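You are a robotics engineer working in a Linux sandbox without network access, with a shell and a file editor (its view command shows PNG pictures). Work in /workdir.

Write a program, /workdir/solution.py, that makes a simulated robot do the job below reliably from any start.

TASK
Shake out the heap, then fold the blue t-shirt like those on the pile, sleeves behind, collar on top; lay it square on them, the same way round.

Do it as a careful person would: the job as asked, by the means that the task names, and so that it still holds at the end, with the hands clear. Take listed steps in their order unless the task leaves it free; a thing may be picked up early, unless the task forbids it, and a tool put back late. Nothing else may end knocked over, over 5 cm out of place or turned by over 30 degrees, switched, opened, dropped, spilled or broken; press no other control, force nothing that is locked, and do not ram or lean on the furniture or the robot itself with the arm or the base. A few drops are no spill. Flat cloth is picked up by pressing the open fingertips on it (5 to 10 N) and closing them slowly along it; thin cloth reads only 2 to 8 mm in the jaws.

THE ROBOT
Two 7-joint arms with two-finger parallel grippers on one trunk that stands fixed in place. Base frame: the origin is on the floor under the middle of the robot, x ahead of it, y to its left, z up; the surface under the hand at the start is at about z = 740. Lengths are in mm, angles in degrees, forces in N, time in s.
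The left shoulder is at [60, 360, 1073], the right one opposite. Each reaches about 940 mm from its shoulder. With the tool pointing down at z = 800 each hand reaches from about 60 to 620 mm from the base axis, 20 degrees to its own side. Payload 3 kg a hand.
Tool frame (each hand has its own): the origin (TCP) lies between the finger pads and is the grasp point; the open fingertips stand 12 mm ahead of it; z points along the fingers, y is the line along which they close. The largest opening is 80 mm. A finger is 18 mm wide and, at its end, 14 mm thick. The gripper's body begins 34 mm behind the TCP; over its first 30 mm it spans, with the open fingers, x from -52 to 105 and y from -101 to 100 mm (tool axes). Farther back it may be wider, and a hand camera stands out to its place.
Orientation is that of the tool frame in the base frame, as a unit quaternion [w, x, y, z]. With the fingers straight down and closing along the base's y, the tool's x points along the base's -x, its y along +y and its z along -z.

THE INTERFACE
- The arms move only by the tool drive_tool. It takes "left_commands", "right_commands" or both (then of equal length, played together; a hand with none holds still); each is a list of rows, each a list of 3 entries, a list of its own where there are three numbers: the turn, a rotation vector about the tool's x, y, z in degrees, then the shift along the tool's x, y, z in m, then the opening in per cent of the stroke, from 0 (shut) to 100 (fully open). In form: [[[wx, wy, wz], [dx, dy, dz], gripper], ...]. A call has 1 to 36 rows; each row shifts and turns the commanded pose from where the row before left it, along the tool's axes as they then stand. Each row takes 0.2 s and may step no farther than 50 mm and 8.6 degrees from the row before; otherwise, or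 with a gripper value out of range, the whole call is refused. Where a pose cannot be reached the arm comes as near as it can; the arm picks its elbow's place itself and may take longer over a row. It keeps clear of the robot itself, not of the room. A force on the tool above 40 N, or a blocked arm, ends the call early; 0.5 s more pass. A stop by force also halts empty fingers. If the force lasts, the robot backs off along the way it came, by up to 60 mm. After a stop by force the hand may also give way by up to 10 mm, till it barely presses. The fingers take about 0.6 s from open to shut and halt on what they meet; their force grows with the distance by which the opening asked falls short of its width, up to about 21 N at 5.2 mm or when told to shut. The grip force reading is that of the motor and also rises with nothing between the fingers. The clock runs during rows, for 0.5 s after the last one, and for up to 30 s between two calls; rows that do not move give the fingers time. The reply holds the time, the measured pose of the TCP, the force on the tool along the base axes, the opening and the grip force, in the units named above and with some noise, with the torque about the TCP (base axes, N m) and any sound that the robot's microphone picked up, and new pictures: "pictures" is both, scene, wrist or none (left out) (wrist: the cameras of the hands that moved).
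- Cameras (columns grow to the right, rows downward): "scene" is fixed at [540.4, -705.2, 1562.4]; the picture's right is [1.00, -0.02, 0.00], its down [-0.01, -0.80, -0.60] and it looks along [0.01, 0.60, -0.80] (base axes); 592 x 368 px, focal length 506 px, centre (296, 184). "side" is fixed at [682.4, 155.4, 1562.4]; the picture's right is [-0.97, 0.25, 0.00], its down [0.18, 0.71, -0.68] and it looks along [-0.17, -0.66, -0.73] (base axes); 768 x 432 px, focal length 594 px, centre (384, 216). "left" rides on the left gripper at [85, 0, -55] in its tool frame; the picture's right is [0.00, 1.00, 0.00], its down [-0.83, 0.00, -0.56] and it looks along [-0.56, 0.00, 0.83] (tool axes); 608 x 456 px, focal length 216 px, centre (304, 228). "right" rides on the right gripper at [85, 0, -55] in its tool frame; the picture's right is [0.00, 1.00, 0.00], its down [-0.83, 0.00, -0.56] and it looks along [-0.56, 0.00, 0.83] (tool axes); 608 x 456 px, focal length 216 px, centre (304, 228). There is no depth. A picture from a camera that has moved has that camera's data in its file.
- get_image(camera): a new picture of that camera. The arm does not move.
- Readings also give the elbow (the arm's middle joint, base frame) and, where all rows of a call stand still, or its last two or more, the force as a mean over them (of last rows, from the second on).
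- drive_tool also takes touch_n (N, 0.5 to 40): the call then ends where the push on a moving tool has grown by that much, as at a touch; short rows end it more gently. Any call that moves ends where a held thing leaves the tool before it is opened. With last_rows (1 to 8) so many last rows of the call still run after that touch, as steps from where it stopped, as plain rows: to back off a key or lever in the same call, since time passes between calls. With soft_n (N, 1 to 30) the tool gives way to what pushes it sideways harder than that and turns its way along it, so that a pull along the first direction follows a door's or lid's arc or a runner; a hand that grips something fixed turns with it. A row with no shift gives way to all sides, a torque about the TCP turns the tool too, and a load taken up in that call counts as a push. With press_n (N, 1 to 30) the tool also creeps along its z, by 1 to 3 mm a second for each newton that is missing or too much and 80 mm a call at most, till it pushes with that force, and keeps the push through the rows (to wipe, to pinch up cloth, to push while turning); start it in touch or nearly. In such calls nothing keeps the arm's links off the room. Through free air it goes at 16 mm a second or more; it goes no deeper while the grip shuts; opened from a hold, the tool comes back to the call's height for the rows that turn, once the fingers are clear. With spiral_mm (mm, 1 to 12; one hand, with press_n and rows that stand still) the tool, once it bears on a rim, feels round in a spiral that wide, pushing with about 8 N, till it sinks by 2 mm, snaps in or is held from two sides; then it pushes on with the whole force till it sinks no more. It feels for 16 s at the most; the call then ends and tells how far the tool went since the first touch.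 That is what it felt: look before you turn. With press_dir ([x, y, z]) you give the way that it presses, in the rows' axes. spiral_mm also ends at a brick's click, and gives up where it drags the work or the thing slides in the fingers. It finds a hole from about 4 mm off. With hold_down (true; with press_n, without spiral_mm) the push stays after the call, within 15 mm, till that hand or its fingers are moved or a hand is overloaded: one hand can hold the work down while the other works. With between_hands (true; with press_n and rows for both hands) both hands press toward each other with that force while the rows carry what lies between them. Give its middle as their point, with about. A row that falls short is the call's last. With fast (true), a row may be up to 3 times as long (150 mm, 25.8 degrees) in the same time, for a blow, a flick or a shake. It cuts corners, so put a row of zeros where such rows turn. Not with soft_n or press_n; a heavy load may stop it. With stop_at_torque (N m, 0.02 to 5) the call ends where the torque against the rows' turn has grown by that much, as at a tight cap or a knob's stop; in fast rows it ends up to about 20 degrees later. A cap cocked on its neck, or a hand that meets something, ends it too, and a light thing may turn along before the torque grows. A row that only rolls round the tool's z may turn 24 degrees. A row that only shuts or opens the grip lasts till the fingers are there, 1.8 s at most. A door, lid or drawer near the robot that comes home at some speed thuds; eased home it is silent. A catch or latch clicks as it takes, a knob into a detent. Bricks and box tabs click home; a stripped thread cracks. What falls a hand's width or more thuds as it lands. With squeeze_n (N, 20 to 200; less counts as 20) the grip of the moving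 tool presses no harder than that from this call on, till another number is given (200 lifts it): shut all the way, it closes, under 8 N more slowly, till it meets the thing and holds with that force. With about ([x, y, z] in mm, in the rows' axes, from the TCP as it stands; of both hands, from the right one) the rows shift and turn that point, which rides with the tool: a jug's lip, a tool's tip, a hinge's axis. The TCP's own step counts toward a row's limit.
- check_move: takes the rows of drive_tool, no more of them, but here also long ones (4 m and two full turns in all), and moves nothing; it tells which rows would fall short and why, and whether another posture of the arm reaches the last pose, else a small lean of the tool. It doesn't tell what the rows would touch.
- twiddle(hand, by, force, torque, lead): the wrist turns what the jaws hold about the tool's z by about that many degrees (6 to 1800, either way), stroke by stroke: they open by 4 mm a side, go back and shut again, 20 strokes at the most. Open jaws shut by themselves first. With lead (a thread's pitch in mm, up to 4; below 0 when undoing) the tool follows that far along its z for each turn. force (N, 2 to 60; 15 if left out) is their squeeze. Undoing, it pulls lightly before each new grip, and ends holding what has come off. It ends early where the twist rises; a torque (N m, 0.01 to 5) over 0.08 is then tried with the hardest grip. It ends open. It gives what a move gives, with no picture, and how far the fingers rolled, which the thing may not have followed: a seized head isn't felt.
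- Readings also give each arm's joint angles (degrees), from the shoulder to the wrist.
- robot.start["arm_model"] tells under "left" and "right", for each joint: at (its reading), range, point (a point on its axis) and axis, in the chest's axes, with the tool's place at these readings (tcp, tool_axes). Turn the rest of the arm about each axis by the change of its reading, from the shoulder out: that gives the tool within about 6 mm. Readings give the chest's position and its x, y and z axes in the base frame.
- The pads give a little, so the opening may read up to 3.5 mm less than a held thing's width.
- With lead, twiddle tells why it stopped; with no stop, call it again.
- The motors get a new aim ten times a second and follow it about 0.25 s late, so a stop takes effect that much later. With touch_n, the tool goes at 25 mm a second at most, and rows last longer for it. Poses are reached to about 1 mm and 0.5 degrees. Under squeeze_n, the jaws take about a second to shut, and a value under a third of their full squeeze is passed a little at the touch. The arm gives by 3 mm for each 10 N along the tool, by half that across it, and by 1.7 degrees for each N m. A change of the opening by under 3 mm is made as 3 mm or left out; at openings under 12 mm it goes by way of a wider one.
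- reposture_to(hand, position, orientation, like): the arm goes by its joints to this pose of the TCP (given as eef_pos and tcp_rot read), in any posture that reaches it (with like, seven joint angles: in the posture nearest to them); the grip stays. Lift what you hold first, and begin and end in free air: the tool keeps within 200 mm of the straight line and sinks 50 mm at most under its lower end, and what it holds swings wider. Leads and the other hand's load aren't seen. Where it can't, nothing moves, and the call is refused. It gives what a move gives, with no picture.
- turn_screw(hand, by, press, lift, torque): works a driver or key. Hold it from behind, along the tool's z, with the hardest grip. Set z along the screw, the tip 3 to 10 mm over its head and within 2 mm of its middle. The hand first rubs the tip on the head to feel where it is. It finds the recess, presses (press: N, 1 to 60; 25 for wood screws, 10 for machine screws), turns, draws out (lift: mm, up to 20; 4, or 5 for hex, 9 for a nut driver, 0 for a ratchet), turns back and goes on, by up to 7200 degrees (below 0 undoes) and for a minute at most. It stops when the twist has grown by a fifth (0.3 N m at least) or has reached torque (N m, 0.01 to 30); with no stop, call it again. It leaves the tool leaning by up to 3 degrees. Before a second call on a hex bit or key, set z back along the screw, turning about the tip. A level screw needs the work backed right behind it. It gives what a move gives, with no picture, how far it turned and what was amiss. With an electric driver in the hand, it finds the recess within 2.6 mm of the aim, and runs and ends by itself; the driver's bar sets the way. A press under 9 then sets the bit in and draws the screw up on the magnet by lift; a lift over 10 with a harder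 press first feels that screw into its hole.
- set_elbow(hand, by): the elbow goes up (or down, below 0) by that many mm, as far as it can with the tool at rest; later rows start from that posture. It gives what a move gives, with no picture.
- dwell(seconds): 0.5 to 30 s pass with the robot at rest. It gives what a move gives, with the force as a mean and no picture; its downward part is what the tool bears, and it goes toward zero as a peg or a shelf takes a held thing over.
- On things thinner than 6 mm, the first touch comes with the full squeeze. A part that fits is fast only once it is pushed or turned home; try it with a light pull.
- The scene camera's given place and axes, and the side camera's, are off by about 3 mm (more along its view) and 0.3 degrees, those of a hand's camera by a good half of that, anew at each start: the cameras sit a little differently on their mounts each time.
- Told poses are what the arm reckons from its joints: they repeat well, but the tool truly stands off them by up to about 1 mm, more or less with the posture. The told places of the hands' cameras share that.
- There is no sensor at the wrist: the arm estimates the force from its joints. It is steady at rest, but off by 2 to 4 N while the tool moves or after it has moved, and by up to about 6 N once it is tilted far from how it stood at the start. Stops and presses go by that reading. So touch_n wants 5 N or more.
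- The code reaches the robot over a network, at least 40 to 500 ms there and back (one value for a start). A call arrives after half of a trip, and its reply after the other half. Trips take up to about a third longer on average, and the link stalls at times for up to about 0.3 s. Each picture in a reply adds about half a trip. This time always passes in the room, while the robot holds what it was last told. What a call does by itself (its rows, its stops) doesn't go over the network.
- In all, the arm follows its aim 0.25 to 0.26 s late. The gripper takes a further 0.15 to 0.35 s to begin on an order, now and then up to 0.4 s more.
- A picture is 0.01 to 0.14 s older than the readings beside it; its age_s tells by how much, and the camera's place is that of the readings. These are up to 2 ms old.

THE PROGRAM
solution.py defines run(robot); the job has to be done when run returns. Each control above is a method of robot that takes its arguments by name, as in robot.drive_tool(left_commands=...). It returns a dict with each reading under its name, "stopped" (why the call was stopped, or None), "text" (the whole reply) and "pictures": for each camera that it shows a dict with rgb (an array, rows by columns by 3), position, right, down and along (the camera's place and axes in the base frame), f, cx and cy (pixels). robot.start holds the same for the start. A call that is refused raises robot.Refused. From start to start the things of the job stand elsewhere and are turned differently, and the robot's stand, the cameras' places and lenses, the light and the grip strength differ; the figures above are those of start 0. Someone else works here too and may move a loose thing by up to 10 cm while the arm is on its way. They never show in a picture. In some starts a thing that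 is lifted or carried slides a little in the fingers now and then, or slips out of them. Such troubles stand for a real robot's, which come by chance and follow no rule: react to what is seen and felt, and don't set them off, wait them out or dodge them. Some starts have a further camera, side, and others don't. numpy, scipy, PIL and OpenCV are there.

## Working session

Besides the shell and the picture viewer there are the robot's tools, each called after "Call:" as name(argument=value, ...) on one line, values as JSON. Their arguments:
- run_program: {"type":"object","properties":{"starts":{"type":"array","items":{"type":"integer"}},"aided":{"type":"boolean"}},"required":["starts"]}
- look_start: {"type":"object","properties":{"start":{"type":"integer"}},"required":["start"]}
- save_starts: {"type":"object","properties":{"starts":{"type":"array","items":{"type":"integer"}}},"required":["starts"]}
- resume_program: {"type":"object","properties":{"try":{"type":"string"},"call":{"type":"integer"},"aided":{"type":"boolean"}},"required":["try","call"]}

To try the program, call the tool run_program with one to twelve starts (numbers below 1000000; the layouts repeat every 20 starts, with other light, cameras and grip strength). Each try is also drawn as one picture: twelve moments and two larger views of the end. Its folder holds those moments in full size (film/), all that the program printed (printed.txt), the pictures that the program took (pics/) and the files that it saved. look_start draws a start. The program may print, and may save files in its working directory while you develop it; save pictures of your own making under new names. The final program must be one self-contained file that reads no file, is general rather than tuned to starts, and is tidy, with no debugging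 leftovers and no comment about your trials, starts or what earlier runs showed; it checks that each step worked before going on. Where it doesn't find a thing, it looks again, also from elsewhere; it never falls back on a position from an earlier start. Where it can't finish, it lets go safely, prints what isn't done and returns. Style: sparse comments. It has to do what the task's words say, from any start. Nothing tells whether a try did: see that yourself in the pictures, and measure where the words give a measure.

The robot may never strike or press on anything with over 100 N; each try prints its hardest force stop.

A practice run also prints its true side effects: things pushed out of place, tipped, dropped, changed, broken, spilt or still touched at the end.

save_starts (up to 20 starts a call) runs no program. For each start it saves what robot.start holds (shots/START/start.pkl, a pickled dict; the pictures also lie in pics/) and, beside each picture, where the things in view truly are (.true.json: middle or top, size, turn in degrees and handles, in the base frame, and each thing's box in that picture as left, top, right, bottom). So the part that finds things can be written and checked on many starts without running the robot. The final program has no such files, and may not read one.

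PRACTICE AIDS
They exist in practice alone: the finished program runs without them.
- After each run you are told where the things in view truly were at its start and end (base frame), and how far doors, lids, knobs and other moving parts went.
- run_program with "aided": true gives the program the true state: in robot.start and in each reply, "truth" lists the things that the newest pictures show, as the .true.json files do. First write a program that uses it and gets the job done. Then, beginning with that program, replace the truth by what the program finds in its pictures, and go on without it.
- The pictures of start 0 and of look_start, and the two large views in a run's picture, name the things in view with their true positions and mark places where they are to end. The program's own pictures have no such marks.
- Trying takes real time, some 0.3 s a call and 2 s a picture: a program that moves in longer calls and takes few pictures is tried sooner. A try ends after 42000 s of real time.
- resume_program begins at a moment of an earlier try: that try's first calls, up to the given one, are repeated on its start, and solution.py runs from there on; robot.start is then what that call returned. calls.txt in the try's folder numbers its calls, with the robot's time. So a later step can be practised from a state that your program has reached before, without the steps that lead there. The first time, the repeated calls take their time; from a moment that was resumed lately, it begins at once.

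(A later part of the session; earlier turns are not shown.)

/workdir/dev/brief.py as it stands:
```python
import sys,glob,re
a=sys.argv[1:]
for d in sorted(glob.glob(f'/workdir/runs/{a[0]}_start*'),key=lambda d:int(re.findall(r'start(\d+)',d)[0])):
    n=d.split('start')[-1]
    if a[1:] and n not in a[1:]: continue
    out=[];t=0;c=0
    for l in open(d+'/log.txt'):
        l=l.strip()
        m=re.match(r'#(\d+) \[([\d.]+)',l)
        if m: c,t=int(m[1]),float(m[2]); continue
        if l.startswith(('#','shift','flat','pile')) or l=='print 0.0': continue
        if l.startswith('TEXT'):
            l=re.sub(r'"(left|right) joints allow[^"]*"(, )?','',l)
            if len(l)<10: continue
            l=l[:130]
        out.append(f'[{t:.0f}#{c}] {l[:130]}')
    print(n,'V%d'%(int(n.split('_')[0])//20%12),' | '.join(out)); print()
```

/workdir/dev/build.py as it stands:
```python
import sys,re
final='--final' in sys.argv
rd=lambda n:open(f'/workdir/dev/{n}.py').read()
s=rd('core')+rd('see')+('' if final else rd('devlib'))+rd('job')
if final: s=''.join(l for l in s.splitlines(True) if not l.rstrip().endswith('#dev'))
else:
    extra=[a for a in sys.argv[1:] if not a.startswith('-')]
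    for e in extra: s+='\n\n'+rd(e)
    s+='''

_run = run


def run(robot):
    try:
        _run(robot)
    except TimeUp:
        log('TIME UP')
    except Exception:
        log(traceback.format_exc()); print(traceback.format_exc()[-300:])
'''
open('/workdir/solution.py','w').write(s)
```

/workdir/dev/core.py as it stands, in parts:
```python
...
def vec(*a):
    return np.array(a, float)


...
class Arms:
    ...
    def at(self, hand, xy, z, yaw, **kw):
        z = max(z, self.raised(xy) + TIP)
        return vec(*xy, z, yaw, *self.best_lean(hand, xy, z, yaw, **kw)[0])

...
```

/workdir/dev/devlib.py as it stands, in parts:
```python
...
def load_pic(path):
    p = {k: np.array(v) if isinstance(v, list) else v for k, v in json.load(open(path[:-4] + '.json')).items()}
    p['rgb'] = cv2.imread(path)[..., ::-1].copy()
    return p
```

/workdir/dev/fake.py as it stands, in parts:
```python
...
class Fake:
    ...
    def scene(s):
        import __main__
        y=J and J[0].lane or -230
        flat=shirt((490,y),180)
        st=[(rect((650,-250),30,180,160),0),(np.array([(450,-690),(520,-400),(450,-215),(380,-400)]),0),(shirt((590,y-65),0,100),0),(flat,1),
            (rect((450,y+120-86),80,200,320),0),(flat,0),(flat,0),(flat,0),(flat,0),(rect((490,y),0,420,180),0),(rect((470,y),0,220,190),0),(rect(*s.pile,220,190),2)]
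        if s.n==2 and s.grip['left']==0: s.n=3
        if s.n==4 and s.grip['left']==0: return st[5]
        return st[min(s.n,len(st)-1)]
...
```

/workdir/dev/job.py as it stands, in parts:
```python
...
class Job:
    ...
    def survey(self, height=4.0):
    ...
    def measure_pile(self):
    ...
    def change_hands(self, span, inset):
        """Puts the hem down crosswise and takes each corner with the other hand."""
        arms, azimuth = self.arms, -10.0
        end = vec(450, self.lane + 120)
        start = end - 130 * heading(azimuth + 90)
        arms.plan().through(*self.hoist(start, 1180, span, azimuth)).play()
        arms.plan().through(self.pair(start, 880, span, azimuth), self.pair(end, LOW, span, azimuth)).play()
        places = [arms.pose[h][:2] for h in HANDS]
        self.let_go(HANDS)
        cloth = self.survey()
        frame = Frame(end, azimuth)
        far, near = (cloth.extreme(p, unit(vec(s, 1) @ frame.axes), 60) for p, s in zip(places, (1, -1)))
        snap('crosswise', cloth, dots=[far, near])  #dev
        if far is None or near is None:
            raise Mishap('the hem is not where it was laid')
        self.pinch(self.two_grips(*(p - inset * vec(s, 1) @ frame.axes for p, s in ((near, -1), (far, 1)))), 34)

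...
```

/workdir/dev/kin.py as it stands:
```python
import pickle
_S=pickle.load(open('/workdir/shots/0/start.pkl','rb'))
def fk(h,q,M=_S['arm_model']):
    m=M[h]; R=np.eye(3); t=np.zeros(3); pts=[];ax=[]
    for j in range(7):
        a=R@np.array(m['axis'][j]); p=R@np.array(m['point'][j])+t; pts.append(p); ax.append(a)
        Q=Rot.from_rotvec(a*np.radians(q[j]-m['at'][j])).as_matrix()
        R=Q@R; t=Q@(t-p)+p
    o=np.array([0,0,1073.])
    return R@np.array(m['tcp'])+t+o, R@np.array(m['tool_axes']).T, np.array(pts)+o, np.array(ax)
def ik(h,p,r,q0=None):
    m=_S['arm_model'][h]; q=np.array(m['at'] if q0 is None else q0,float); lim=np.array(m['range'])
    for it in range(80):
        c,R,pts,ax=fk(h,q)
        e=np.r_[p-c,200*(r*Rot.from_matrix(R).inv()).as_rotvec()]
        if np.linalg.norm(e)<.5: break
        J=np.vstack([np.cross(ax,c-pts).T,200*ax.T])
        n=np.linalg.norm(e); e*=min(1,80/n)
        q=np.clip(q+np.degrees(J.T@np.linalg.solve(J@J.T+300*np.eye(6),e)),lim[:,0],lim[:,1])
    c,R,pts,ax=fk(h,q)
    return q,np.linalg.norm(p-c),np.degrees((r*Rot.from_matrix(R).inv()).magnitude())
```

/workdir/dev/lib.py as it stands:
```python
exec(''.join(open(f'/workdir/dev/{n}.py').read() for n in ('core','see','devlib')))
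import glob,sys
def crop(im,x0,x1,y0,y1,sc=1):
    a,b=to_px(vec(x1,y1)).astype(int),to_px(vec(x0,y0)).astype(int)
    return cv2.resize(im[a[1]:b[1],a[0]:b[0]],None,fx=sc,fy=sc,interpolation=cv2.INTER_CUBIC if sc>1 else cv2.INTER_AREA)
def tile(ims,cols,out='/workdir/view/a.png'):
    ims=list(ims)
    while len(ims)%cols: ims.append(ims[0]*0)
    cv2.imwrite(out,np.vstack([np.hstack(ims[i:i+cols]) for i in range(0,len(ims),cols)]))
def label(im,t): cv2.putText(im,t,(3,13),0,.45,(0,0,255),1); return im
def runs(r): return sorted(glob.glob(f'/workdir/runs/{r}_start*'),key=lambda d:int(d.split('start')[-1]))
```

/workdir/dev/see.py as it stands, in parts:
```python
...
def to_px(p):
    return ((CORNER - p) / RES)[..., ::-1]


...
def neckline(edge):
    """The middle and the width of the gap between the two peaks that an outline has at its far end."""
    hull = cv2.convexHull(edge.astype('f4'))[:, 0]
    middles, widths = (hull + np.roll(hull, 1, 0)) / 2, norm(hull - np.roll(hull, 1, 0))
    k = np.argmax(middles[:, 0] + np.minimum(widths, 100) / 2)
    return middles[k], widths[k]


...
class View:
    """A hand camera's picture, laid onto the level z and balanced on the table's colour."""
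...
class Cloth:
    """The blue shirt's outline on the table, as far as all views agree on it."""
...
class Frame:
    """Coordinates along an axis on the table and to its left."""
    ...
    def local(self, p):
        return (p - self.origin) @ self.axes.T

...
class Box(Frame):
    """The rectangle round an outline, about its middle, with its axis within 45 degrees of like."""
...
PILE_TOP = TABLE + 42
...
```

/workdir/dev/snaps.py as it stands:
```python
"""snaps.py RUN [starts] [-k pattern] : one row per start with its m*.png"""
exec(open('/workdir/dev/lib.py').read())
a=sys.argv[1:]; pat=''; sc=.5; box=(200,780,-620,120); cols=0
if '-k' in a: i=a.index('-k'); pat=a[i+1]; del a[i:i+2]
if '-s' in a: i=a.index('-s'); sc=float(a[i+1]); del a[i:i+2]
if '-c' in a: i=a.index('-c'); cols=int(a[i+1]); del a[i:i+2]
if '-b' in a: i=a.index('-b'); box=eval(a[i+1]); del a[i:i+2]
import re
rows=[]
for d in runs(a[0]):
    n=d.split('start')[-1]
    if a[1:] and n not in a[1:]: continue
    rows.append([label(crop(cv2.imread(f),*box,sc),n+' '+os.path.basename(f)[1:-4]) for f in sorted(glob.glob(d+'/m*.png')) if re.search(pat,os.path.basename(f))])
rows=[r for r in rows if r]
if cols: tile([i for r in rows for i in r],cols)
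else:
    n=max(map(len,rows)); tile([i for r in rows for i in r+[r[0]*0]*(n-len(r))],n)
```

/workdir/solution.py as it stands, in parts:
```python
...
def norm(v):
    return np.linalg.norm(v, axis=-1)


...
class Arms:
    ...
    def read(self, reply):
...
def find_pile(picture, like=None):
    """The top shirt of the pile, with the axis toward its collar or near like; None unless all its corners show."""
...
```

```bash
cd /workdir; ls runs | grep 015; ls runs/015_start1046; ls runs/015_start1046/pics 2>/dev/null | head -3; git diff --stat 2>/dev/null; grep -n 'neckline' dev/*.py solution.py | head; python3 dev/brief.py 015 | cut -c1-2200
```

```text
015_start1003
015_start1024
015_start1046
015_start1068
015_start1091
015_start1113
015_start1135
015_start1157
015_start1160
015_start1185
015_start1209
015_start1239
calls.txt
film.png
log.txt
m01_layout.png
m02_heap.png
m03_dragged.png
m04_layout.png
m05_flat.png
m06_side.png
m07_side.png
m08_side.png
m09_side.png
m10_strip.png
m11_half.png
m12_half.png
m13_end.png
m14_layout.png
m15_heap.png
m16_dragged.png
m17_layout.png
m18_layout.png
m19_flat.png
m20_side.png
m21_side.png
m22_side.png
m23_side.png
m24_strip.png
m25_half.png
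m26_end.png
printed.txt
solution.py
dev/job.py:375:        neck, neck_width = neckline(box.local(cloth.edge))
dev/see.py:52:def neckline(edge):
solution.py:255:def neckline(edge):
solution.py:941:        neck, neck_width = neckline(box.local(cloth.edge))
1003 V2 [4#2] layout 80.8 False 0 | [61#20] layout 5.7 False 2 | [92#30] layout 8.2 True 2 | [159#51] sleeve 1 -62.9 211.8 5.1 88.3 | [216#67] sleeve -1 -61.1 -183.9 19.1 91.8 | [236#74] box [494.7, -191.2] 0.9 [423.0, 171.4] 3.5 | [251#80] neck -139.6 -2.6 -211.5 | [263#83] box [461.8, -192.2] 4.3 [219.7, 167.8] 13.1 | [306#95] end [[-1.7, 8.6], [6.4, 3.0]] box 3.9 [228.2, 188.4] 4.4 neck [112.6, -3.8] 101.0 541 [-58.5, 12.0] False [48.0, 6.9, 8.6, 29.2, 4

1024 V3 [4#2] layout 69.3 False 0 | [60#21] layout 4.7 True 2 | [122#41] sleeve 1 -65.7 208.8 6.6 89.0 | [172#57] sleeve -1 -54.1 -180.1 9.9 83.5 | [193#65] box [503.0, -205.9] -0.3 [438.6, 174.8] 6.4 | [208#71] neck -155.3 0.4 -219.3 | [223#74] box [460.8, -204.0] 0.9 [223.2, 173.9] 11.8 | [265#86] end [[2.9, 2.2], [3.0, 0.1]] box -1.9 [233.6, 182.1] 8.3 neck [115.2, -11.1] 100.1 578 [-47.7, 10.2] False [16.6, -0.3, 25.7, 55.4

1046 V4 [4#2] layout 82.8 False 0 | [60#21] layout 7.5 True 2 | [117#41] sleeve 1 -54.7 189.3 16.3 89.4 | [161#56] sleeve -1 -75.1 -185.0 18.5 83.9 | [190#64] box [489.9, -189.9] -0.9 [422.3, 176.4] 2.6 | [207#70] neck -154.5 0.5 -211.2 | [218#73] box [451.7, -182.7] 2.5 [216.0, 174.5] 3.3 | [229#78] MISHAP Missed the jaws caught too little cloth | [238#80] box [438.9, -184.3] 3.1 [215.6, 175.2] 3.3 | [279#92] end [[10.7, 11.4], [-4.5, 13.2]] box -0.9 [236.2, 201.1] 6.5 neck [111.2, -29.0] 98.7 501 [-44.5, 8.6] False [73.5, 18.0, 48.8, 43 | [279#92] MISHAP Mishap the shirt does not lie square on the pile | [322#106] layout 43.2 False 0 | [374#125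] layout 4.0 False 2 | [404#135] layout 11.6 True 2 | [466#155] sleeve 1 -69.6 202.7 9.7 89.5 | [511#171] sleeve -1 -58.5 -184.3 18.9 83.5 | [540#179] box [488.3, -189.4] 1.0 [427.3, 172.9] 4.3 | [554#185] neck -147.8 -4.2 -213.7 | [570#188] box [454.7, -193.7] -1.0 [218.8, 167.3] 9.6 | [602#200] end [[-8.6, 3.6], [-0.7, 2.0]] box 1.3 [224.7, 183.2] 6.0 neck [110.1, -4.8] 105.5 538 [-60.0, 19.1] False [20.1, 34.4, 31.5, 40.0

1068 V5 [5#2] layout 68.8 False 0 | [64#20] layout 4.6 True 2 | [124#39] sleeve 1 -61.3 202.0 10.0 90.2 | [176#54] sleeve -1 -78.8 -216.7 2.6 84.2 | [203#62] box [484.0, -224.3] -0.4 [423.3, 178.7] 3.2 | [219#68] neck -152.3 6.7 -211.6 | [231#71] box [446.4, -216.2] 5.1 [218.6, 171.9] 11.5 | [273#83] end [[-1.7, 0.6], [3.1, 10.3]] box 3.1 [231.8, 197.1] 4.7 neck [114.5, 8.5] 102.8 507 [-63.6, 15.6] False [57.4, 6.9, 25.6, 31.2, 

1091 V6 [4#2] layout 73.5 False 0 | [69#20] layout 4.8 False 2 | [103#30] layout 7.7 True 2 | [132#38] print 1684.0 | [223#62] sleeve 1 -53.3 170.6 14.7 88.9 | [273#77] sleeve -1 -52.1 -196.9 12.5 87.0 | [301#85] box [496.2, -238.5] 4.7 [441.7, 161.9] 6.6 | [321#91] neck -148.9 -3.7 -220.8 | [334#94] box [458.9, -247.1] 4.2 [230.3, 169.0] 2.0 | [375#105] end [[-3.1, 2.7], [11.0, 3.1]] box 0.9 [233.4, 188.5] 4.5 neck [114.0, 12.4] 98.7 356 [-45.9, 22.1] False [61.4, 12.2, 29.0, 30.1,

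1113 V7 [4#2] layout 79.3 False 0 | [60#20] layout 4.1 False 2 | [89#29] layout 10.4 True 2 | [151#50] sleeve 1 -61.9 204.3 8.8 89.6 | [198#64] sleeve -1 -56.6 -175.5 23.3 85.9 | [227#72] box [499.0, -230.2] -0.5 [441.1, 177.8] 3.4 | [241#78] neck -149.4 4.5 -220.5 | [257#81] box [459.3, -226.8] 2.4 [223.3, 174.3] 7.8 | [289#92] end [[-1.4, 8.4], [4.8, -1.0]] box -1.7 [232.6, 191.2] 3.8 neck [115.8, -11.7] 98.5 611 [-49.7, 20.8] False [46.5, 5.6, 11.0, 25.5

1135 V8 [4#2] layout 71.5 False 0 | [57#21] layout 8.4 True 2 | [93#32] layout 15.0 True 0 | [148#51] layout 5.7 True 2 | [184#63] layout 14.6 True 1 | [217#74] layout 10.8 False 2 | [248#85] layout 6.6 True 2 | [314#106] sleeve 1 -72.4 199.5 11.3 89.4 | [363#121] sleeve -1 -55.7 -192.5 14.8 84.4 | [392#129] box [489.8, -188.5] 0.3 [412.3, 176.7] 3.1 | [411#136] neck -136.1 3.9 -206.1 | [431#139] box [462.7, -187.6] -0.8 [210.7, 179.1] 7.3 | [464#151] end [[3.2, 6.3], [-7.7, 4.2]] box -0.2 [226.7, 196.4] 1.9 neck [110.5, -1.5] 103.1 581 [-51.4, 18.3] False [35.1, 30.7, 29.8, 12.9

1157 V9 [4#2] layout 82.8 False 0 | [62#21] layout 8.7 True 2 | [105#32] layout 14.2 True 1 | [166#51] layout 4.5 False 1 | [221#70] layout 4.7 False 2 | [253#80] layout 13.6 True 2 | [280#88] print 1004.0 | [357#111] sleeve 1 -69.7 206.4 7.8 90.5 | [407#127] sleeve -1 -94.2 -161.8 30.1 84.5 | [433#135] box [497.3, -185.7] 4.6 [433.3, 161.7] 8.8 | [448#141] neck -156.7 -2.9 -216.7 | [460#144] box [455.7, -192.2] 7.9 [217.2, 167.8] 6.3 | [474#150] MISHAP Missed the jaws caught too little cloth | [483#152] box [441.4, -192.3] 7.1 [212.6, 165.8] 3.2 | [519#164] end [[-9.9, -9.3], [-0.6, 3.1]] box -2.8 [221.8, 179.8] 3.9 neck [108.7, 5.5] 106.3 607 [-48.6, 10.6] False [17.3, 39.5, 46.3, 26.

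1160 V10 [4#2] layout 74.9 False 0 | [65#20] layout 31.9 False 0 | [91#29] MISHAP Mishap the shirt did not fall open | [102#33] layout 55.6 False 0 | [158#52] layout 26.8 False 0 | [220#70] layout 5.1 True 1 | [247#78] print 1352.0 | [325#102] sleeve 1 -74.1 170.4 14.8 88.3 | [363#116] sleeve -1 -100.7 -150.0 25.0 93.0 | [384#124] box [491.1, -211.1] 3.4 [433.4, 153.9] 4.0 | [405#131] neck -150.2 -1.7 -216.7 | [425#134] box [446.9, -215.2] 4.3 [225.4, 157.7] 2.4 | [464#145] end [[-0.7, -5.9], [3.3, 2.2]] box 1.4 [229.2, 173.2] 4.5 neck [112.8, 14.6] 104.5 516 [-40.9, 9.8] False [18.3, 23.6, 54.9, 29.8,

1185 V11 [5#2] layout 73.9 False 0 | [75#21] layout 13.2 False 1 | [139#40] layout 36.5 False 0 | [197#59] layout 5.4 False 2 | [232#69] layout 11.1 True 2 | [309#91] sleeve 1 -67.5 206.3 7.8 89.1 | [366#107] sleeve -1 -65.1 -168.0 27.0 83.1 | [389#115] box [496.0, -233.0] -0.2 [439.6, 183.9] 5.0 | [407#121] neck -160.1 -2.3 -219.8 | [429#124] box [457.8, -234.5] 2.3 [219.4, 181.8] 6.2 | [470#135] end [[5.2, -1.0], [3.2, 9.6]] box -0.8 [235.7, 190.7] 4.1 neck [115.5, 3.1] 102.0 299 [-40.2, 13.3] False [53.5, 3.8, 36.1, 27.3, 

1209 V0 [5#2] layout 73.9 False 0 | [63#20] layout 15.1 False 1 | [122#39] layout 14.1 False 2 | [153#49] layout 13.4 True 2 | [195#60] layout 10.0 True 1 | [261#80] layout 34.9 False 0 | [315#99] layout 4.3 False 2 | [348#110] layout 12.8 True 2 | [411#130] sleeve 1 -72.1 200.9 10.5 89.4 | [453#145] sleeve -1 -55.7 -194.8 13.6 84.3 | [475#153] box [488.0, -181.0] -0.0 [428.0, 166.0] 4.1 | [494#159] neck -136.0 4.9 -214.0 | [506#162] box [459.1, -178.7] 1.5 [217.1, 165.4] 4.1 | [552#173] end [[-4.1, -2.7], [3.7, -4.4]] box 0.9 [228.6, 176.7] 3.8 neck [112.0, 1.9] 101.9 162 [-47.3, 14.2] False [20.8, 17.6, 49.3, 25.5

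1239 V1 [3#2] layout 72.4 False 0 | [59#19] layout 11.2 False 2 | [88#29] layout 8.7 True 2 | [113#37] print 2172.0 | [184#61] sleeve 1 -86.3 171.3 14.4 89.5 | [232#76] sleeve -1 -97.8 -160.1 31.0 90.2 | [257#84] box [494.0, -179.6] 2.2 [452.3, 162.0] 3.9 | [274#90] neck -162.1 -1.8 -226.1 | [286#93] box [448.4, -183.1] 4.3 [229.0, 157.9] 8.9 | [323#105] end [[-3.7, -1.3], [2.3, -0.3]] box -0.2 [228.0, 179.4] 4.1 neck [114.0, -5.1] 103.6 588 [-46.6, 13.5] False [12.7, 14.8, 37.2, 27
```

```bash
cd /workdir; python3 dev/snaps.py 015 -k end -s 2 -c 5 -b '(440,770,-40,330)'; grep -h '^end' runs/015_*/log.txt | sed 's/.*False//' | tr '\n' ' '; cat runs/015_*/printed.txt
```

```text
 [48.0, 6.9, 8.6, 29.2, 43.2, 15.8]  [16.6, -0.3, 25.7, 55.4, 20.6, 46.1]  [73.5, 18.0, 48.8, 43.3, 10.0, 121.0]  [20.1, 34.4, 31.5, 40.0, 14.7, 19.8]  [57.4, 6.9, 25.6, 31.2, 35.0, 35.3]  [61.4, 12.2, 29.0, 30.1, 9.6, 51.8]  [46.5, 5.6, 11.0, 25.5, 18.5, 48.9]  [35.1, 30.7, 29.8, 12.9, 1.7, 6.3]  [17.3, 39.5, 46.3, 26.2, 30.7, 22.8]  [18.3, 23.6, 54.9, 29.8, 15.2, 60.9]  [53.5, 3.8, 36.1, 27.3, 9.3, 13.1]  [20.8, 17.6, 49.3, 25.5, 9.5, 7.9]  [12.7, 14.8, 37.2, 27.7, 2.6, 21.4] 
```

View /workdir/view/a.png

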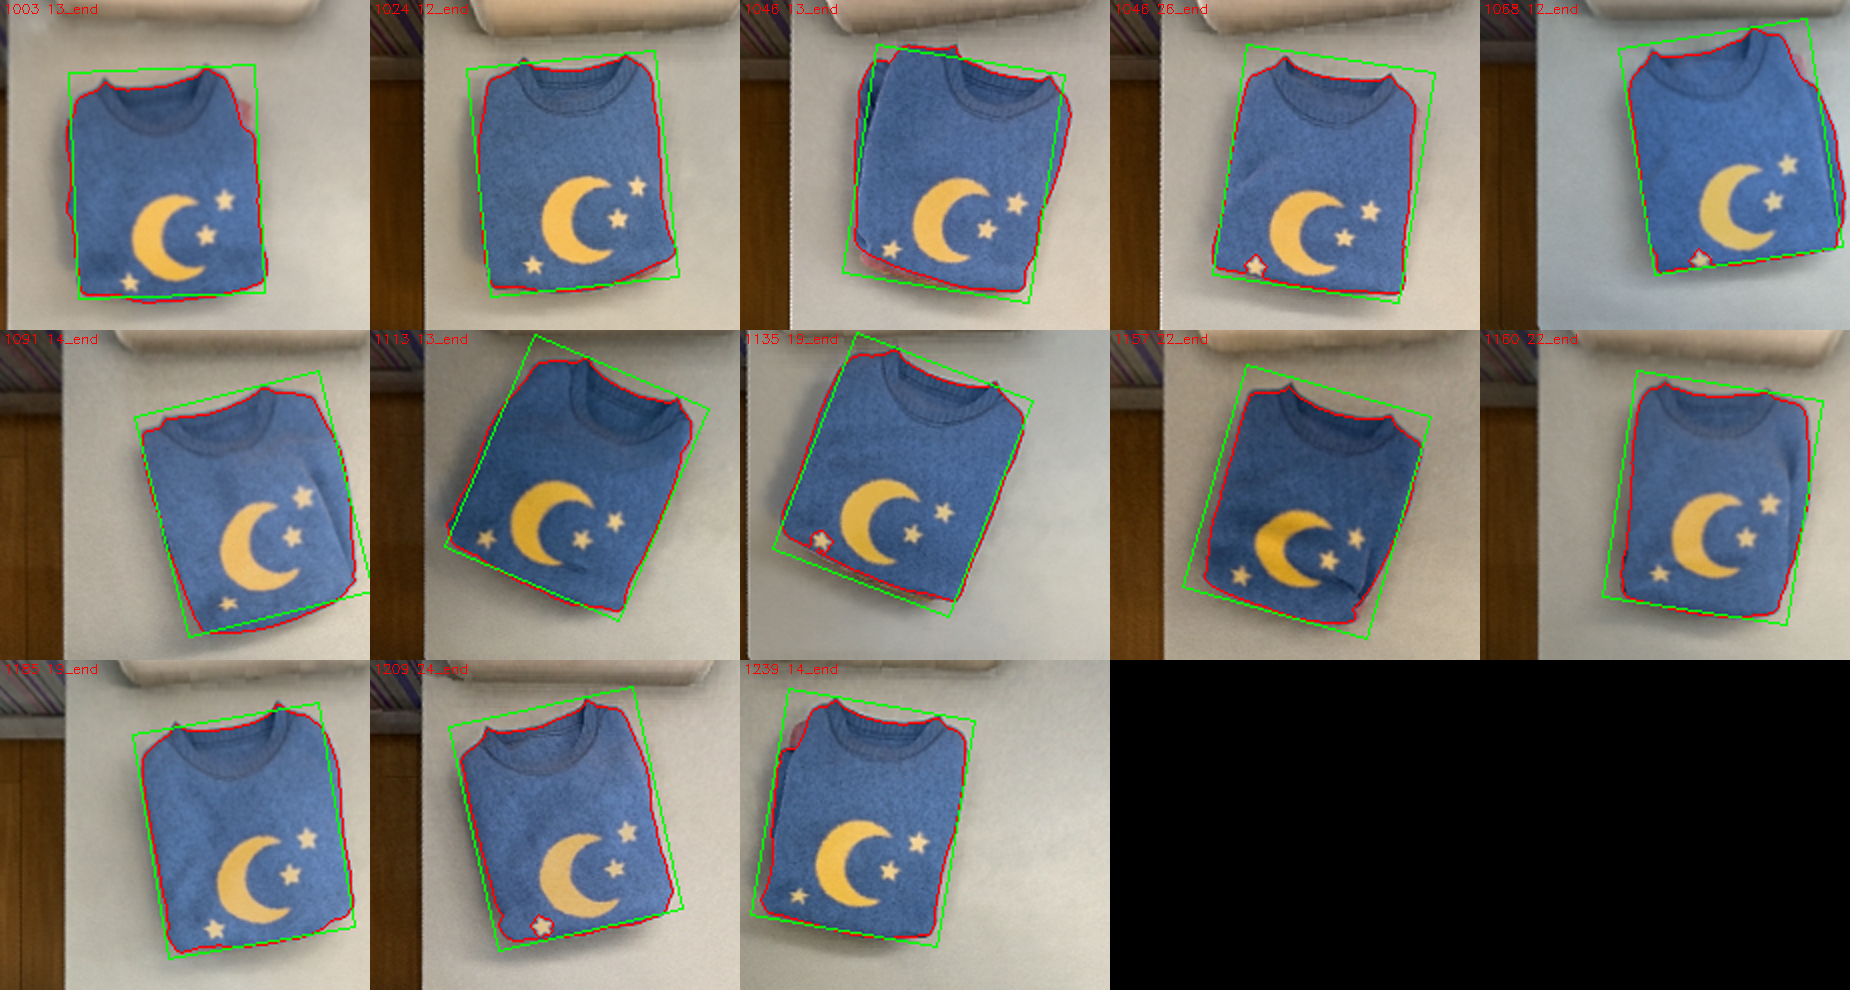

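```bash
cd /workdir; cp dev/job.py dev/job_015.py; grep -h MISHAP runs/01[1-5]_*/log.txt | cut -c1-70 | sort | uniq -c | sort -rn; python3 - <<'E'
def sub(path,a,b):
    s=open(path).read(); assert s.count(a)==1,(a,s.count(a)); open(path,'w').write(s.replace(a,b))
J='/workdir/dev/job.py'
sub(J,"""            cloth = self.survey()
            self.frame = frame = flat_frame""","""            cloth = self.survey()
            seen = find_pile(self.pictures['left'], self.pile)
            if seen and norm(seen.origin - self.pile.origin) > 25:
                self.measure_pile()
            self.frame = frame = flat_frame""")
E
python3 dev/build.py --final; wc solution.py; python3 -m pyflakes solution.py 2>&1 | head; grep -nE '#|\blog\(|snap|VAR|\bP\.|open\(|print' solution.py; awk 'length>130' solution.py | wc -l; python3 - <<'E'
import ast,re
s=open('/workdir/solution.py').read(); t=ast.parse(s)
names=[n.name for n in ast.walk(t) if isinstance(n,(ast.FunctionDef,ast.ClassDef))]+[x.id for n in t.body if isinstance(n,ast.Assign) for x in n.targets]
print('unused',[n for n in names if len(re.findall(r'\b'+n+r'\b',s))<2])
for f in ast.walk(t):
    if isinstance(f,ast.FunctionDef):
        st={n.id for n in ast.walk(f) if isinstance(n,ast.Name) and isinstance(n.ctx,ast.Store)}|{a.arg for a in f.args.args}
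        ld={n.id for n in ast.walk(f) if isinstance(n,ast.Name) and isinstance(n.ctx,ast.Load)}
        if st-ld-{'_','self'}: print(f.name,st-ld)
E
```

```text
     10 MISHAP Missed the jaws caught too little cloth
      6 MISHAP Mishap the shirt does not lie square on the pile
      2 MISHAP Mishap the shirt did not fall open
      2 MISHAP Mishap the move was stopped: stopped in row 19 (left hand): the
      2 MISHAP Mishap the move was stopped: stopped in row 18 (left hand): the
      1 MISHAP Missed the move was stopped: stopped in row 1 (right hand): the
      1 MISHAP Mishap the move was stopped: stopped in row 5 (left hand): the 
      1 MISHAP Mishap the move was stopped: stopped in row 1 (right hand): the
      1 MISHAP Mishap the folds are not neat
      1 MISHAP Mishap a hand fell short of its aim
  904  5273 42713 solution.py
python3.13: No module named pyflakes
11:TIP = 12.0                  # fingertips ahead of the TCP
12:SHELF = (690.0, 1320.0)     # x and z of the wall shelf's lower front edge
51:# ---------------------------------------------------------------- arms
52:# A pose is [x, y, z, yaw, lean of the fingers toward +x, lean toward +y].
202:# ---------------------------------------------------------------- pictures
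203:# Pictures are laid onto a map of the table: rows run toward -x, columns toward -y.
275:        self.seen = framed & (v < picture['cy'] + 50)    # the fingers show lower down
276:        tone = np.log(cv2.GaussianBlur(self.rgb.astype('f4'), (0, 0), .6) + 4)
289:    def shows_print(self, p):
290:        """Whether the yellow print of the shirt's front shows near p."""
348:# The shirt laid flat: across its width and up from the hem, about its middle.
495:    pile.size += 14     # the rounded edges lie in shade
511:# ---------------------------------------------------------------- the job
515:LOW = TABLE + TIP + 12      # the TCP's height where a corner is let go
517:TIME_LIMIT = 1500.0         # no new attempt is begun after this
532:    # ------------------------------------------------------------ looking
569:    # ------------------------------------------------------------ handling
661:    # ------------------------------------------------------------ shaking out
715:            if not any(View(pictures[h]).shows_print(vec(420, self.lane)) for h in HANDS):
763:                    and not cloth.views[0].shows_print(frame.at(-75, 0)):
777:    # ------------------------------------------------------------ folding
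810:        slack = max(0, (222 if fill < .33 else 200) - side * v) / 2     # cloth that a pleat gives up when pulled
846:        neck = min(p[:, 0].min(), start + 100)      # lifting the hem draws the shoulders along
904:    print(f'Not done: the shirt is not folded neatly on the pile ({trouble}).')
4
unused []
```

```bash
cd /workdir; echo "give-up path:"; python3 dev/fake.py 3; sed 's/(rect(\*s.pile,220,190),2)\]/(np.array([Frame(vec(*s.pile[0]),s.pile[1]).at(*q) for q in ((-112,92),(92,92),(112,52),(100,0),(112,-52),(92,-92),(-112,-92))]),2)]/' dev/fake.py > dev/fake_ok.py; echo "good path:"; for n in 3 16; do python3 dev/fake_ok.py $n; done; sed -n '858,904p' solution.py; cp solution.py dev/final_016.py
```

```text
give-up path:
Not done: the shirt is not folded neatly on the pile (the pile is not in view).
time 1511.1000000000045 state 47
good path:
time 236.89999999999984 state 11
time 237.29999999999984 state 11
        self.carry(fold, span, [(-inset - back, LOW + z) for back, z in ((10, 70), (45, 160), (70, hang + 80))])
        seen = find_pile(self.carry(pile, span, [(0, top + hang + 45)], 'wrist')['pictures']['left'], pile)
        if seen and (norm(seen.origin - pile.origin) > 12 or abs(seen.angle - pile.angle) > 6):
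            pile = self.pile = seen
        self.carry(pile, span, [(goal + hang + 20, top + hang + 25)])
        way = ((hang + 10, hang - 5), (hang - 38, hang - 35), (90, 100), (30, 42), (0, 18))
        self.carry(pile, span, [(goal + u, top + z) for u, z in way], step=25)
        self.let_go(HANDS, -24 * pile.axes[0], 10)

    def inspect(self):
        """Checks the shirt on the pile, with a margin while there is ample time to fold it again."""
        view, pile = self.look_at_pile(), self.pile
        cloth = Cloth(view)
        box, p = Box(cloth.edge, pile.angle), pile.local(cloth.edge)
        beyond = np.array([p.max(0), -p.min(0)]) - pile.size / 2
        neck, neck_width = neckline(box.local(cloth.edge))
        motif = pile.local(GRID[view.yellow & (cv2.erode(cloth.mask, disc(4)) > 0)])
        pile_moved = (view.red & (cloth.distance < 30) & (abs(pile.local(GRID)) > pile.size / 2 + 12).any(-1)).sum() > 150
        faults = (beyond.max() / 18, -beyond.min() / 25, abs(box.size - pile.size).max() / 25, box.bulge / 15,
                  abs(box.angle - pile.angle) / 9, abs(neck[1]) / 24)
        if len(motif) < 100 or motif[:, 0].mean() > 0 or not 80 < neck_width < 130:
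            raise Mishap('the collar is not on top')
        if pile_moved or max(faults) > (.85 if self.arms.reply['time'] < TIME_LIMIT / 2 else 1):
            raise Mishap('the shirt does not lie square on the pile')


def run(robot):
    job = Job(robot)
    steps = [job.spread, *(partial(fold, side) for side in (1, -1) for fold in (job.fold_hem, job.fold_sleeve)),
             job.fold_half, job.stack, job.inspect]
    done, trouble = 0, None
    for _ in range(80):
        try:
            job.put_down()
            if done == len(steps):
                return
            if done == 0 and job.arms.reply['time'] > TIME_LIMIT:
                break
            steps[done]()
            done, job.misses = done + 1, 0
        except (Mishap, robot.Refused, ValueError) as mishap:
            trouble = mishap
            done, job.misses = (done, job.misses + 1) if isinstance(mishap, Missed) and job.misses < 2 else (0, 0)
    with contextlib.suppress(Mishap, robot.Refused):
        job.arms.plan().jaws(HANDS, 50, rows=4).play()
        job.go_look(HOME)
    print(f'Not done: the shirt is not folded neatly on the pile ({trouble}).')
```

Call:
run_program(starts=[20481,31742,45307,58910,67232,71554,88676,93018,104360,215786,326471,437997], aided=false)

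```text
start 20481: the program ran to its end; ended at 852 s after 278 calls; force stops 0; side effects: none; picture: runs/016_start20481/film.png
truly, at the start (base frame, mm): blue t-shirt middle [653.0, -291.0, 772.0], its own corners (two of the hem, then the upper outer ends) [[574.0, -295.0, 741.0], [646.0, -286.0, 741.0], [702.0, -389.0, 741.0], [598.0, -214.0, 741.0]], the middle of its top edge [737.0, -313.0, 745.0], 20% lying open; folded pink t-shirt middle [616.0, 90.0, 771.0], turned -88.0 degrees; folded yellow t-shirt middle [620.0, 92.0, 750.0], turned -89.0 degrees; washing basket middle [894.0, 105.0, 770.0], turned -92.0 degrees
truly, at the end (base frame, mm): blue t-shirt middle [595.0, 84.0, 797.0], its own corners (two of the hem, then the upper outer ends) [[691.0, 113.0, 792.0], [676.0, 48.0, 791.0], [592.0, 105.0, 787.0], [605.0, 52.0, 814.0]], the middle of its top edge [716.0, 95.0, 783.0], 27% lying open; folded pink t-shirt middle [616.0, 90.0, 771.0], turned -88.0 degrees; folded yellow t-shirt middle [620.0, 92.0, 750.0], turned -89.0 degrees; washing basket middle [894.0, 105.0, 770.0], turned -92.0 degrees

start 31742: the program ran to its end; ended at 1274 s after 431 calls; force stops 4, the hardest at 65 N; side effects: none; picture: runs/016_start31742/film.png
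truly, at the start (base frame, mm): blue t-shirt middle [647.0, -309.0, 772.0], its own corners (two of the hem, then the upper outer ends) [[726.0, -305.0, 741.0], [654.0, -314.0, 741.0], [598.0, -211.0, 741.0], [702.0, -386.0, 741.0]], the middle of its top edge [563.0, -287.0, 745.0], 21% lying open; folded pink t-shirt middle [588.0, 101.0, 771.0], turned -83.0 degrees; folded yellow t-shirt middle [592.0, 107.0, 750.0], turned -84.0 degrees; washing basket middle [883.0, 106.0, 770.0], turned -88.0 degrees
truly, at the end (base frame, mm): blue t-shirt middle [572.0, 103.0, 798.0], its own corners (two of the hem, then the upper outer ends) [[641.0, 139.0, 784.0], [662.0, 88.0, 787.0], [587.0, 109.0, 787.0], [606.0, 68.0, 814.0]], the middle of its top edge [689.0, 142.0, 783.0], 29% lying open; folded pink t-shirt middle [588.0, 101.0, 771.0], turned -83.0 degrees; folded yellow t-shirt middle [592.0, 107.0, 750.0], turned -84.0 degrees

start 45307: the program ran to its end; ended at 420 s after 124 calls; force stops 0; side effects: none; picture: runs/016_start45307/film.png
truly, at the start (base frame, mm): blue t-shirt middle [650.0, -237.0, 775.0], its own corners (two of the hem, then the upper outer ends) [[657.0, -193.0, 741.0], [677.0, -243.0, 742.0], [659.0, -353.0, 741.0], [592.0, -197.0, 741.0]], the middle of its top edge [649.0, -267.0, 796.0], 19% lying open; folded pink t-shirt middle [589.0, 181.0, 771.0], turned -85.0 degrees; folded yellow t-shirt middle [594.0, 185.0, 750.0], turned -86.0 degrees
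truly, at the end (base frame, mm): blue t-shirt middle [562.0, 178.0, 798.0], its own corners (two of the hem, then the upper outer ends) [[631.0, 225.0, 784.0], [630.0, 150.0, 784.0], [574.0, 214.0, 791.0], [584.0, 187.0, 792.0]], the middle of its top edge [684.0, 196.0, 783.0], 26% lying open; folded pink t-shirt middle [589.0, 181.0, 771.0], turned -85.0 degrees; folded yellow t-shirt middle [594.0, 185.0, 750.0], turned -86.0 degrees

start 58910: the program ran to its end; ended at 591 s after 189 calls; force stops 0; side effects: none; picture: runs/016_start58910/film.png
truly, at the start (base frame, mm): blue t-shirt middle [647.0, -259.0, 772.0], its own corners (two of the hem, then the upper outer ends) [[726.0, -255.0, 741.0], [654.0, -264.0, 741.0], [598.0, -161.0, 741.0], [702.0, -336.0, 741.0]], the middle of its top edge [563.0, -237.0, 745.0], 21% lying open; folded pink t-shirt middle [613.0, 167.0, 771.0], turned -81.0 degrees; folded yellow t-shirt middle [616.0, 174.0, 750.0], turned -82.0 degrees
truly, at the end (base frame, mm): blue t-shirt middle [590.0, 167.0, 798.0], its own corners (two of the hem, then the upper outer ends) [[651.0, 179.0, 793.0], [653.0, 141.0, 784.0], [610.0, 196.0, 803.0], [610.0, 123.0, 809.0]], the middle of its top edge [722.0, 180.0, 783.0], 28% lying open; folded pink t-shirt middle [613.0, 167.0, 771.0], turned -81.0 degrees; folded yellow t-shirt middle [616.0, 174.0, 750.0], turned -82.0 degrees; washing basket middle [899.0, 172.0, 770.0], turned -88.0 degrees

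start 67232: the program ran to its end; ended at 294 s after 91 calls; force stops 0; side effects: none; picture: runs/016_start67232/film.png
truly, at the start (base frame, mm): blue t-shirt middle [647.0, -209.0, 772.0], its own corners (two of the hem, then the upper outer ends) [[726.0, -205.0, 741.0], [654.0, -214.0, 741.0], [598.0, -111.0, 741.0], [702.0, -286.0, 741.0]], the middle of its top edge [563.0, -187.0, 745.0], 21% lying open; folded pink t-shirt middle [592.0, 178.0, 771.0], turned -94.0 degrees; folded yellow t-shirt middle [594.0, 175.0, 750.0], turned -95.0 degrees
truly, at the end (base frame, mm): blue t-shirt middle [579.0, 178.0, 797.0], its own corners (two of the hem, then the upper outer ends) [[689.0, 220.0, 789.0], [662.0, 122.0, 786.0], [558.0, 192.0, 797.0], [596.0, 135.0, 806.0]], the middle of its top edge [699.0, 171.0, 786.0], 27% lying open; folded pink t-shirt middle [592.0, 178.0, 771.0], turned -94.0 degrees; folded yellow t-shirt middle [594.0, 175.0, 750.0], turned -95.0 degrees

start 71554: the program ran to its end; ended at 265 s after 85 calls; force stops 0; side effects: none; picture: runs/016_start71554/film.png
truly, at the start (base frame, mm): blue t-shirt middle [650.0, -313.0, 775.0], its own corners (two of the hem, then the upper outer ends) [[643.0, -357.0, 741.0], [623.0, -307.0, 742.0], [640.0, -197.0, 741.0], [708.0, -353.0, 741.0]], the middle of its top edge [651.0, -283.0, 796.0], 18% lying open; folded pink t-shirt middle [626.0, 113.0, 771.0], turned -99.0 degrees; folded yellow t-shirt middle [628.0, 106.0, 750.0], turned -100.0 degrees
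truly, at the end (base frame, mm): blue t-shirt middle [593.0, 115.0, 800.0], its own corners (two of the hem, then the upper outer ends) [[689.0, 119.0, 783.0], [620.0, 47.0, 785.0], [612.0, 123.0, 811.0], [612.0, 71.0, 808.0]], the middle of its top edge [723.0, 85.0, 783.0], 28% lying open; folded pink t-shirt middle [626.0, 113.0, 771.0], turned -99.0 degrees; folded yellow t-shirt middle [628.0, 106.0, 750.0], turned -100.0 degrees; washing basket middle [895.0, 91.0, 770.0], turned -90.0 degrees

start 88676: the program ran to its end; ended at 246 s after 86 calls; force stops 0; side effects: none; picture: runs/016_start88676/film.png
truly, at the start (base frame, mm): blue t-shirt middle [650.0, -313.0, 775.0], its own corners (two of the hem, then the upper outer ends) [[643.0, -357.0, 741.0], [623.0, -307.0, 742.0], [640.0, -197.0, 741.0], [708.0, -353.0, 741.0]], the middle of its top edge [651.0, -283.0, 796.0], 18% lying open; folded pink t-shirt middle [596.0, 108.0, 771.0], turned -60.0 degrees; folded yellow t-shirt middle [597.0, 106.0, 750.0], turned -61.0 degrees
truly, at the end (base frame, mm): blue t-shirt middle [582.0, 100.0, 795.0], its own corners (two of the hem, then the upper outer ends) [[642.0, 226.0, 793.0], [667.0, 132.0, 794.0], [579.0, 125.0, 786.0], [612.0, 81.0, 802.0]], the middle of its top edge [680.0, 157.0, 785.0], 28% lying open; folded pink t-shirt middle [596.0, 108.0, 771.0], turned -60.0 degrees; folded yellow t-shirt middle [597.0, 106.0, 750.0], turned -61.0 degrees; washing basket middle [880.0, 101.0, 770.0], turned -87.0 degrees

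start 93018: the program ran to its end; ended at 300 s after 88 calls; force stops 1, the hardest at 46 N; side effects: none; picture: runs/016_start93018/film.png
truly, at the start (base frame, mm): blue t-shirt middle [650.0, -287.0, 775.0], its own corners (two of the hem, then the upper outer ends) [[657.0, -244.0, 741.0], [677.0, -294.0, 742.0], [659.0, -403.0, 741.0], [592.0, -248.0, 741.0]], the middle of its top edge [649.0, -317.0, 796.0], 19% lying open; folded pink t-shirt middle [623.0, 99.0, 771.0], turned -87.0 degrees; folded yellow t-shirt middle [627.0, 102.0, 750.0], turned -88.0 degrees; washing basket middle [893.0, 95.0, 770.0], turned -90.0 degrees
truly, at the end (base frame, mm): blue t-shirt middle [608.0, 95.0, 797.0], its own corners (two of the hem, then the upper outer ends) [[690.0, 117.0, 792.0], [682.0, 81.0, 789.0], [622.0, 137.0, 798.0], [627.0, 58.0, 808.0]], the middle of its top edge [731.0, 106.0, 783.0], 27% lying open; folded pink t-shirt middle [623.0, 99.0, 771.0], turned -87.0 degrees; folded yellow t-shirt middle [627.0, 102.0, 750.0], turned -88.0 degrees; washing basket middle [893.0, 95.0, 770.0], turned -90.0 degrees

start 104360: the program ran to its end; ended at 952 s after 318 calls; force stops 0; side effects: none; picture: runs/016_start104360/film.png
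truly, at the start (base frame, mm): blue t-shirt middle [653.0, -291.0, 772.0], its own corners (two of the hem, then the upper outer ends) [[574.0, -295.0, 741.0], [646.0, -286.0, 741.0], [702.0, -389.0, 741.0], [598.0, -214.0, 741.0]], the middle of its top edge [737.0, -313.0, 745.0], 20% lying open; folded pink t-shirt middle [602.0, 95.0, 771.0], turned -100.0 degrees; folded yellow t-shirt middle [604.0, 89.0, 750.0], turned -101.0 degrees
truly, at the end (base frame, mm): blue t-shirt middle [587.0, 92.0, 799.0], its own corners (two of the hem, then the upper outer ends) [[671.0, 108.0, 801.0], [656.0, 36.0, 802.0], [628.0, 103.0, 804.0], [614.0, 117.0, 799.0]], the middle of its top edge [699.0, 90.0, 786.0], 24% lying open; folded pink t-shirt middle [603.0, 95.0, 771.0], turned -100.0 degrees; folded yellow t-shirt middle [604.0, 89.0, 750.0], turned -101.0 degrees; washing basket middle [883.0, 101.0, 770.0], turned -95.0 degrees

start 215786: the program ran to its end; ended at 258 s after 84 calls; force stops 0; side effects: none; picture: runs/016_start215786/film.png
truly, at the start (base frame, mm): blue t-shirt middle [650.0, -287.0, 775.0], its own corners (two of the hem, then the upper outer ends) [[657.0, -243.0, 741.0], [677.0, -293.0, 742.0], [659.0, -403.0, 741.0], [592.0, -247.0, 741.0]], the middle of its top edge [649.0, -317.0, 796.0], 19% lying open; folded pink t-shirt middle [598.0, 113.0, 771.0], turned -100.0 degrees; folded yellow t-shirt middle [599.0, 107.0, 750.0], turned -101.0 degrees
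truly, at the end (base frame, mm): blue t-shirt middle [585.0, 118.0, 799.0], its own corners (two of the hem, then the upper outer ends) [[668.0, 101.0, 789.0], [674.0, 76.0, 785.0], [581.0, 157.0, 791.0], [610.0, 98.0, 808.0]], the middle of its top edge [699.0, 120.0, 784.0], 25% lying open; folded pink t-shirt middle [598.0, 113.0, 771.0], turned -100.0 degrees; folded yellow t-shirt middle [599.0, 107.0, 750.0], turned -101.0 degrees; washing basket middle [889.0, 110.0, 770.0], turned -83.0 degrees

start 326471: the program ran to its end; ended at 402 s after 121 calls; force stops 0; side effects: none; picture: runs/016_start326471/film.png
truly, at the start (base frame, mm): blue t-shirt middle [653.0, -291.0, 772.0], its own corners (two of the hem, then the upper outer ends) [[574.0, -295.0, 741.0], [646.0, -286.0, 741.0], [702.0, -389.0, 741.0], [598.0, -214.0, 741.0]], the middle of its top edge [737.0, -313.0, 745.0], 20% lying open; folded pink t-shirt middle [599.0, 76.0, 771.0], turned -78.0 degrees; folded yellow t-shirt middle [602.0, 83.0, 750.0], turned -79.0 degrees; washing basket middle [896.0, 84.0, 770.0], turned -90.0 degrees
truly, at the end (base frame, mm): blue t-shirt middle [582.0, 73.0, 799.0], its own corners (two of the hem, then the upper outer ends) [[658.0, 113.0, 791.0], [663.0, 64.0, 785.0], [636.0, 40.0, 809.0], [622.0, 109.0, 802.0]], the middle of its top edge [691.0, 102.0, 783.0], 25% lying open; folded pink t-shirt middle [599.0, 76.0, 771.0], turned -78.0 degrees; folded yellow t-shirt middle [602.0, 83.0, 750.0], turned -79.0 degrees

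start 437997: the program ran to its end; ended at 403 s after 117 calls; force stops 0; side effects: none; picture: runs/016_start437997/film.png
truly, at the start (base frame, mm): blue t-shirt middle [650.0, -287.0, 775.0], its own corners (two of the hem, then the upper outer ends) [[657.0, -243.0, 741.0], [677.0, -293.0, 742.0], [659.0, -403.0, 741.0], [592.0, -247.0, 741.0]], the middle of its top edge [649.0, -317.0, 796.0], 19% lying open; folded pink t-shirt middle [599.0, 133.0, 771.0], turned -107.0 degrees; folded yellow t-shirt middle [600.0, 132.0, 750.0], turned -108.0 degrees
truly, at the end (base frame, mm): blue t-shirt middle [583.0, 141.0, 797.0], its own corners (two of the hem, then the upper outer ends) [[657.0, 120.0, 801.0], [658.0, 67.0, 786.0], [602.0, 161.0, 797.0], [602.0, 111.0, 812.0]], the middle of its top edge [699.0, 123.0, 783.0], 27% lying open; folded pink t-shirt middle [599.0, 133.0, 771.0], turned -107.0 degrees; folded yellow t-shirt middle [600.0, 132.0, 750.0], turned -108.0 degrees
```

```bash
cd /workdir; cat > dev/judge.py <<'E'
"""judge.py RUN : last left-hand picture of each try, measured against the true pile of its layout"""
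exec(open('/workdir/dev/lib.py').read())
ims=[]
for d in runs(sys.argv[1]):
    n=int(d.split('start')[-1])
    t=[x for x in json.load(open(f'/workdir/shots/{n%20}/pics/000_left.true.json'))['things'] if 'pink' in x['name']][0]
    pile=Frame(vec(*t['centre'][:2]),t['yaw']+90); size=vec(229,189)
    view=View(load_pic(sorted(glob.glob(d+'/pics/*left.png'))[-1]),PILE_TOP+10); cloth=Cloth(view)
    box,p=Box(cloth.edge,pile.angle),pile.local(cloth.edge)
    beyond=np.array([p.max(0),-p.min(0)])-size/2; neck,w=neckline(box.local(cloth.edge))
    print(n,'size',box.size.round(),'beyond far/left/near/right',beyond.ravel().round(),'turn %.1f bulge %.0f collar %.0f'%(box.angle-pile.angle,box.bulge,neck[1]),open(d+'/printed.txt').read())
    im=np.clip(view.rgb*(200/np.percentile(view.rgb[view.seen],80)),0,255).astype('u1')[...,::-1].copy()
    cv2.polylines(im,[to_px(np.array([pile.at(*(size/2*c)) for c in ((1,1),(1,-1),(-1,-1),(-1,1))])).round().astype('i4')],True,(0,255,0),1)
    o=pile.origin.round(-1); ims.append(label(crop(im,o[0]-160,o[0]+160,o[1]-160,o[1]+160,2.2),str(n)))
tile(ims,4)
E
python3 dev/judge.py 016; head -12 runs/016_start31742/calls.txt | cut -c1-250; grep -i -n 'stop' runs/016_start31742/calls.txt runs/016_start93018/calls.txt | cut -c1-330
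```

```text
20481 size [232. 190.] beyond far/left/near/right [-2. -2.  5.  8.] turn 1.2 bulge 2 collar 4 
31742 size [236. 192.] beyond far/left/near/right [10. 15.  5. -1.] turn 6.5 bulge 5 collar 9 
45307 size [230. 177.] beyond far/left/near/right [-13.  -0.  11.   0.] turn -2.7 bulge 5 collar 13 
58910 size [236. 181.] beyond far/left/near/right [-2. 13.  7. -8.] turn -4.0 bulge 9 collar 1 
67232 size [233. 186.] beyond far/left/near/right [ 8.  4. -5.  0.] turn 1.2 bulge 5 collar -6 
71554 size [234. 184.] beyond far/left/near/right [-6.  3. 17.  7.] turn -5.9 bulge 3 collar 4 
88676 size [223. 187.] beyond far/left/near/right [-7.  7. -1.  4.] turn 3.2 bulge 3 collar -8 
93018 size [236. 178.] beyond far/left/near/right [ 8. -7. -2.  0.] turn -0.1 bulge 2 collar 6 
104360 size [220. 166.] beyond far/left/near/right [-7. -7.  1. -6.] turn 4.4 bulge 5 collar 3 
215786 size [223. 173.] beyond far/left/near/right [  8.   9.  -7. -14.] turn 6.2 bulge 5 collar 6 
326471 size [223. 170.] beyond far/left/near/right [-6. -5. -0. -6.] turn -0.0 bulge 5 collar 9 
437997 size [226. 179.] beyond far/left/near/right [-5.  9.  5. -5.] turn 5.5 bulge 4 collar -1 
1 2.0 s drive_tool
2 3.4 s drive_tool
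3 8.5 s drive_tool
4 10.1 s drive_tool
5 11.5 s drive_tool
6 13.4 s drive_tool
7 19.6 s drive_tool
8 21.7 s drive_tool
9 26.8 s drive_tool
10 29.7 s drive_tool
11 32.3 s drive_tool
12 33.9 s drive_tool
```

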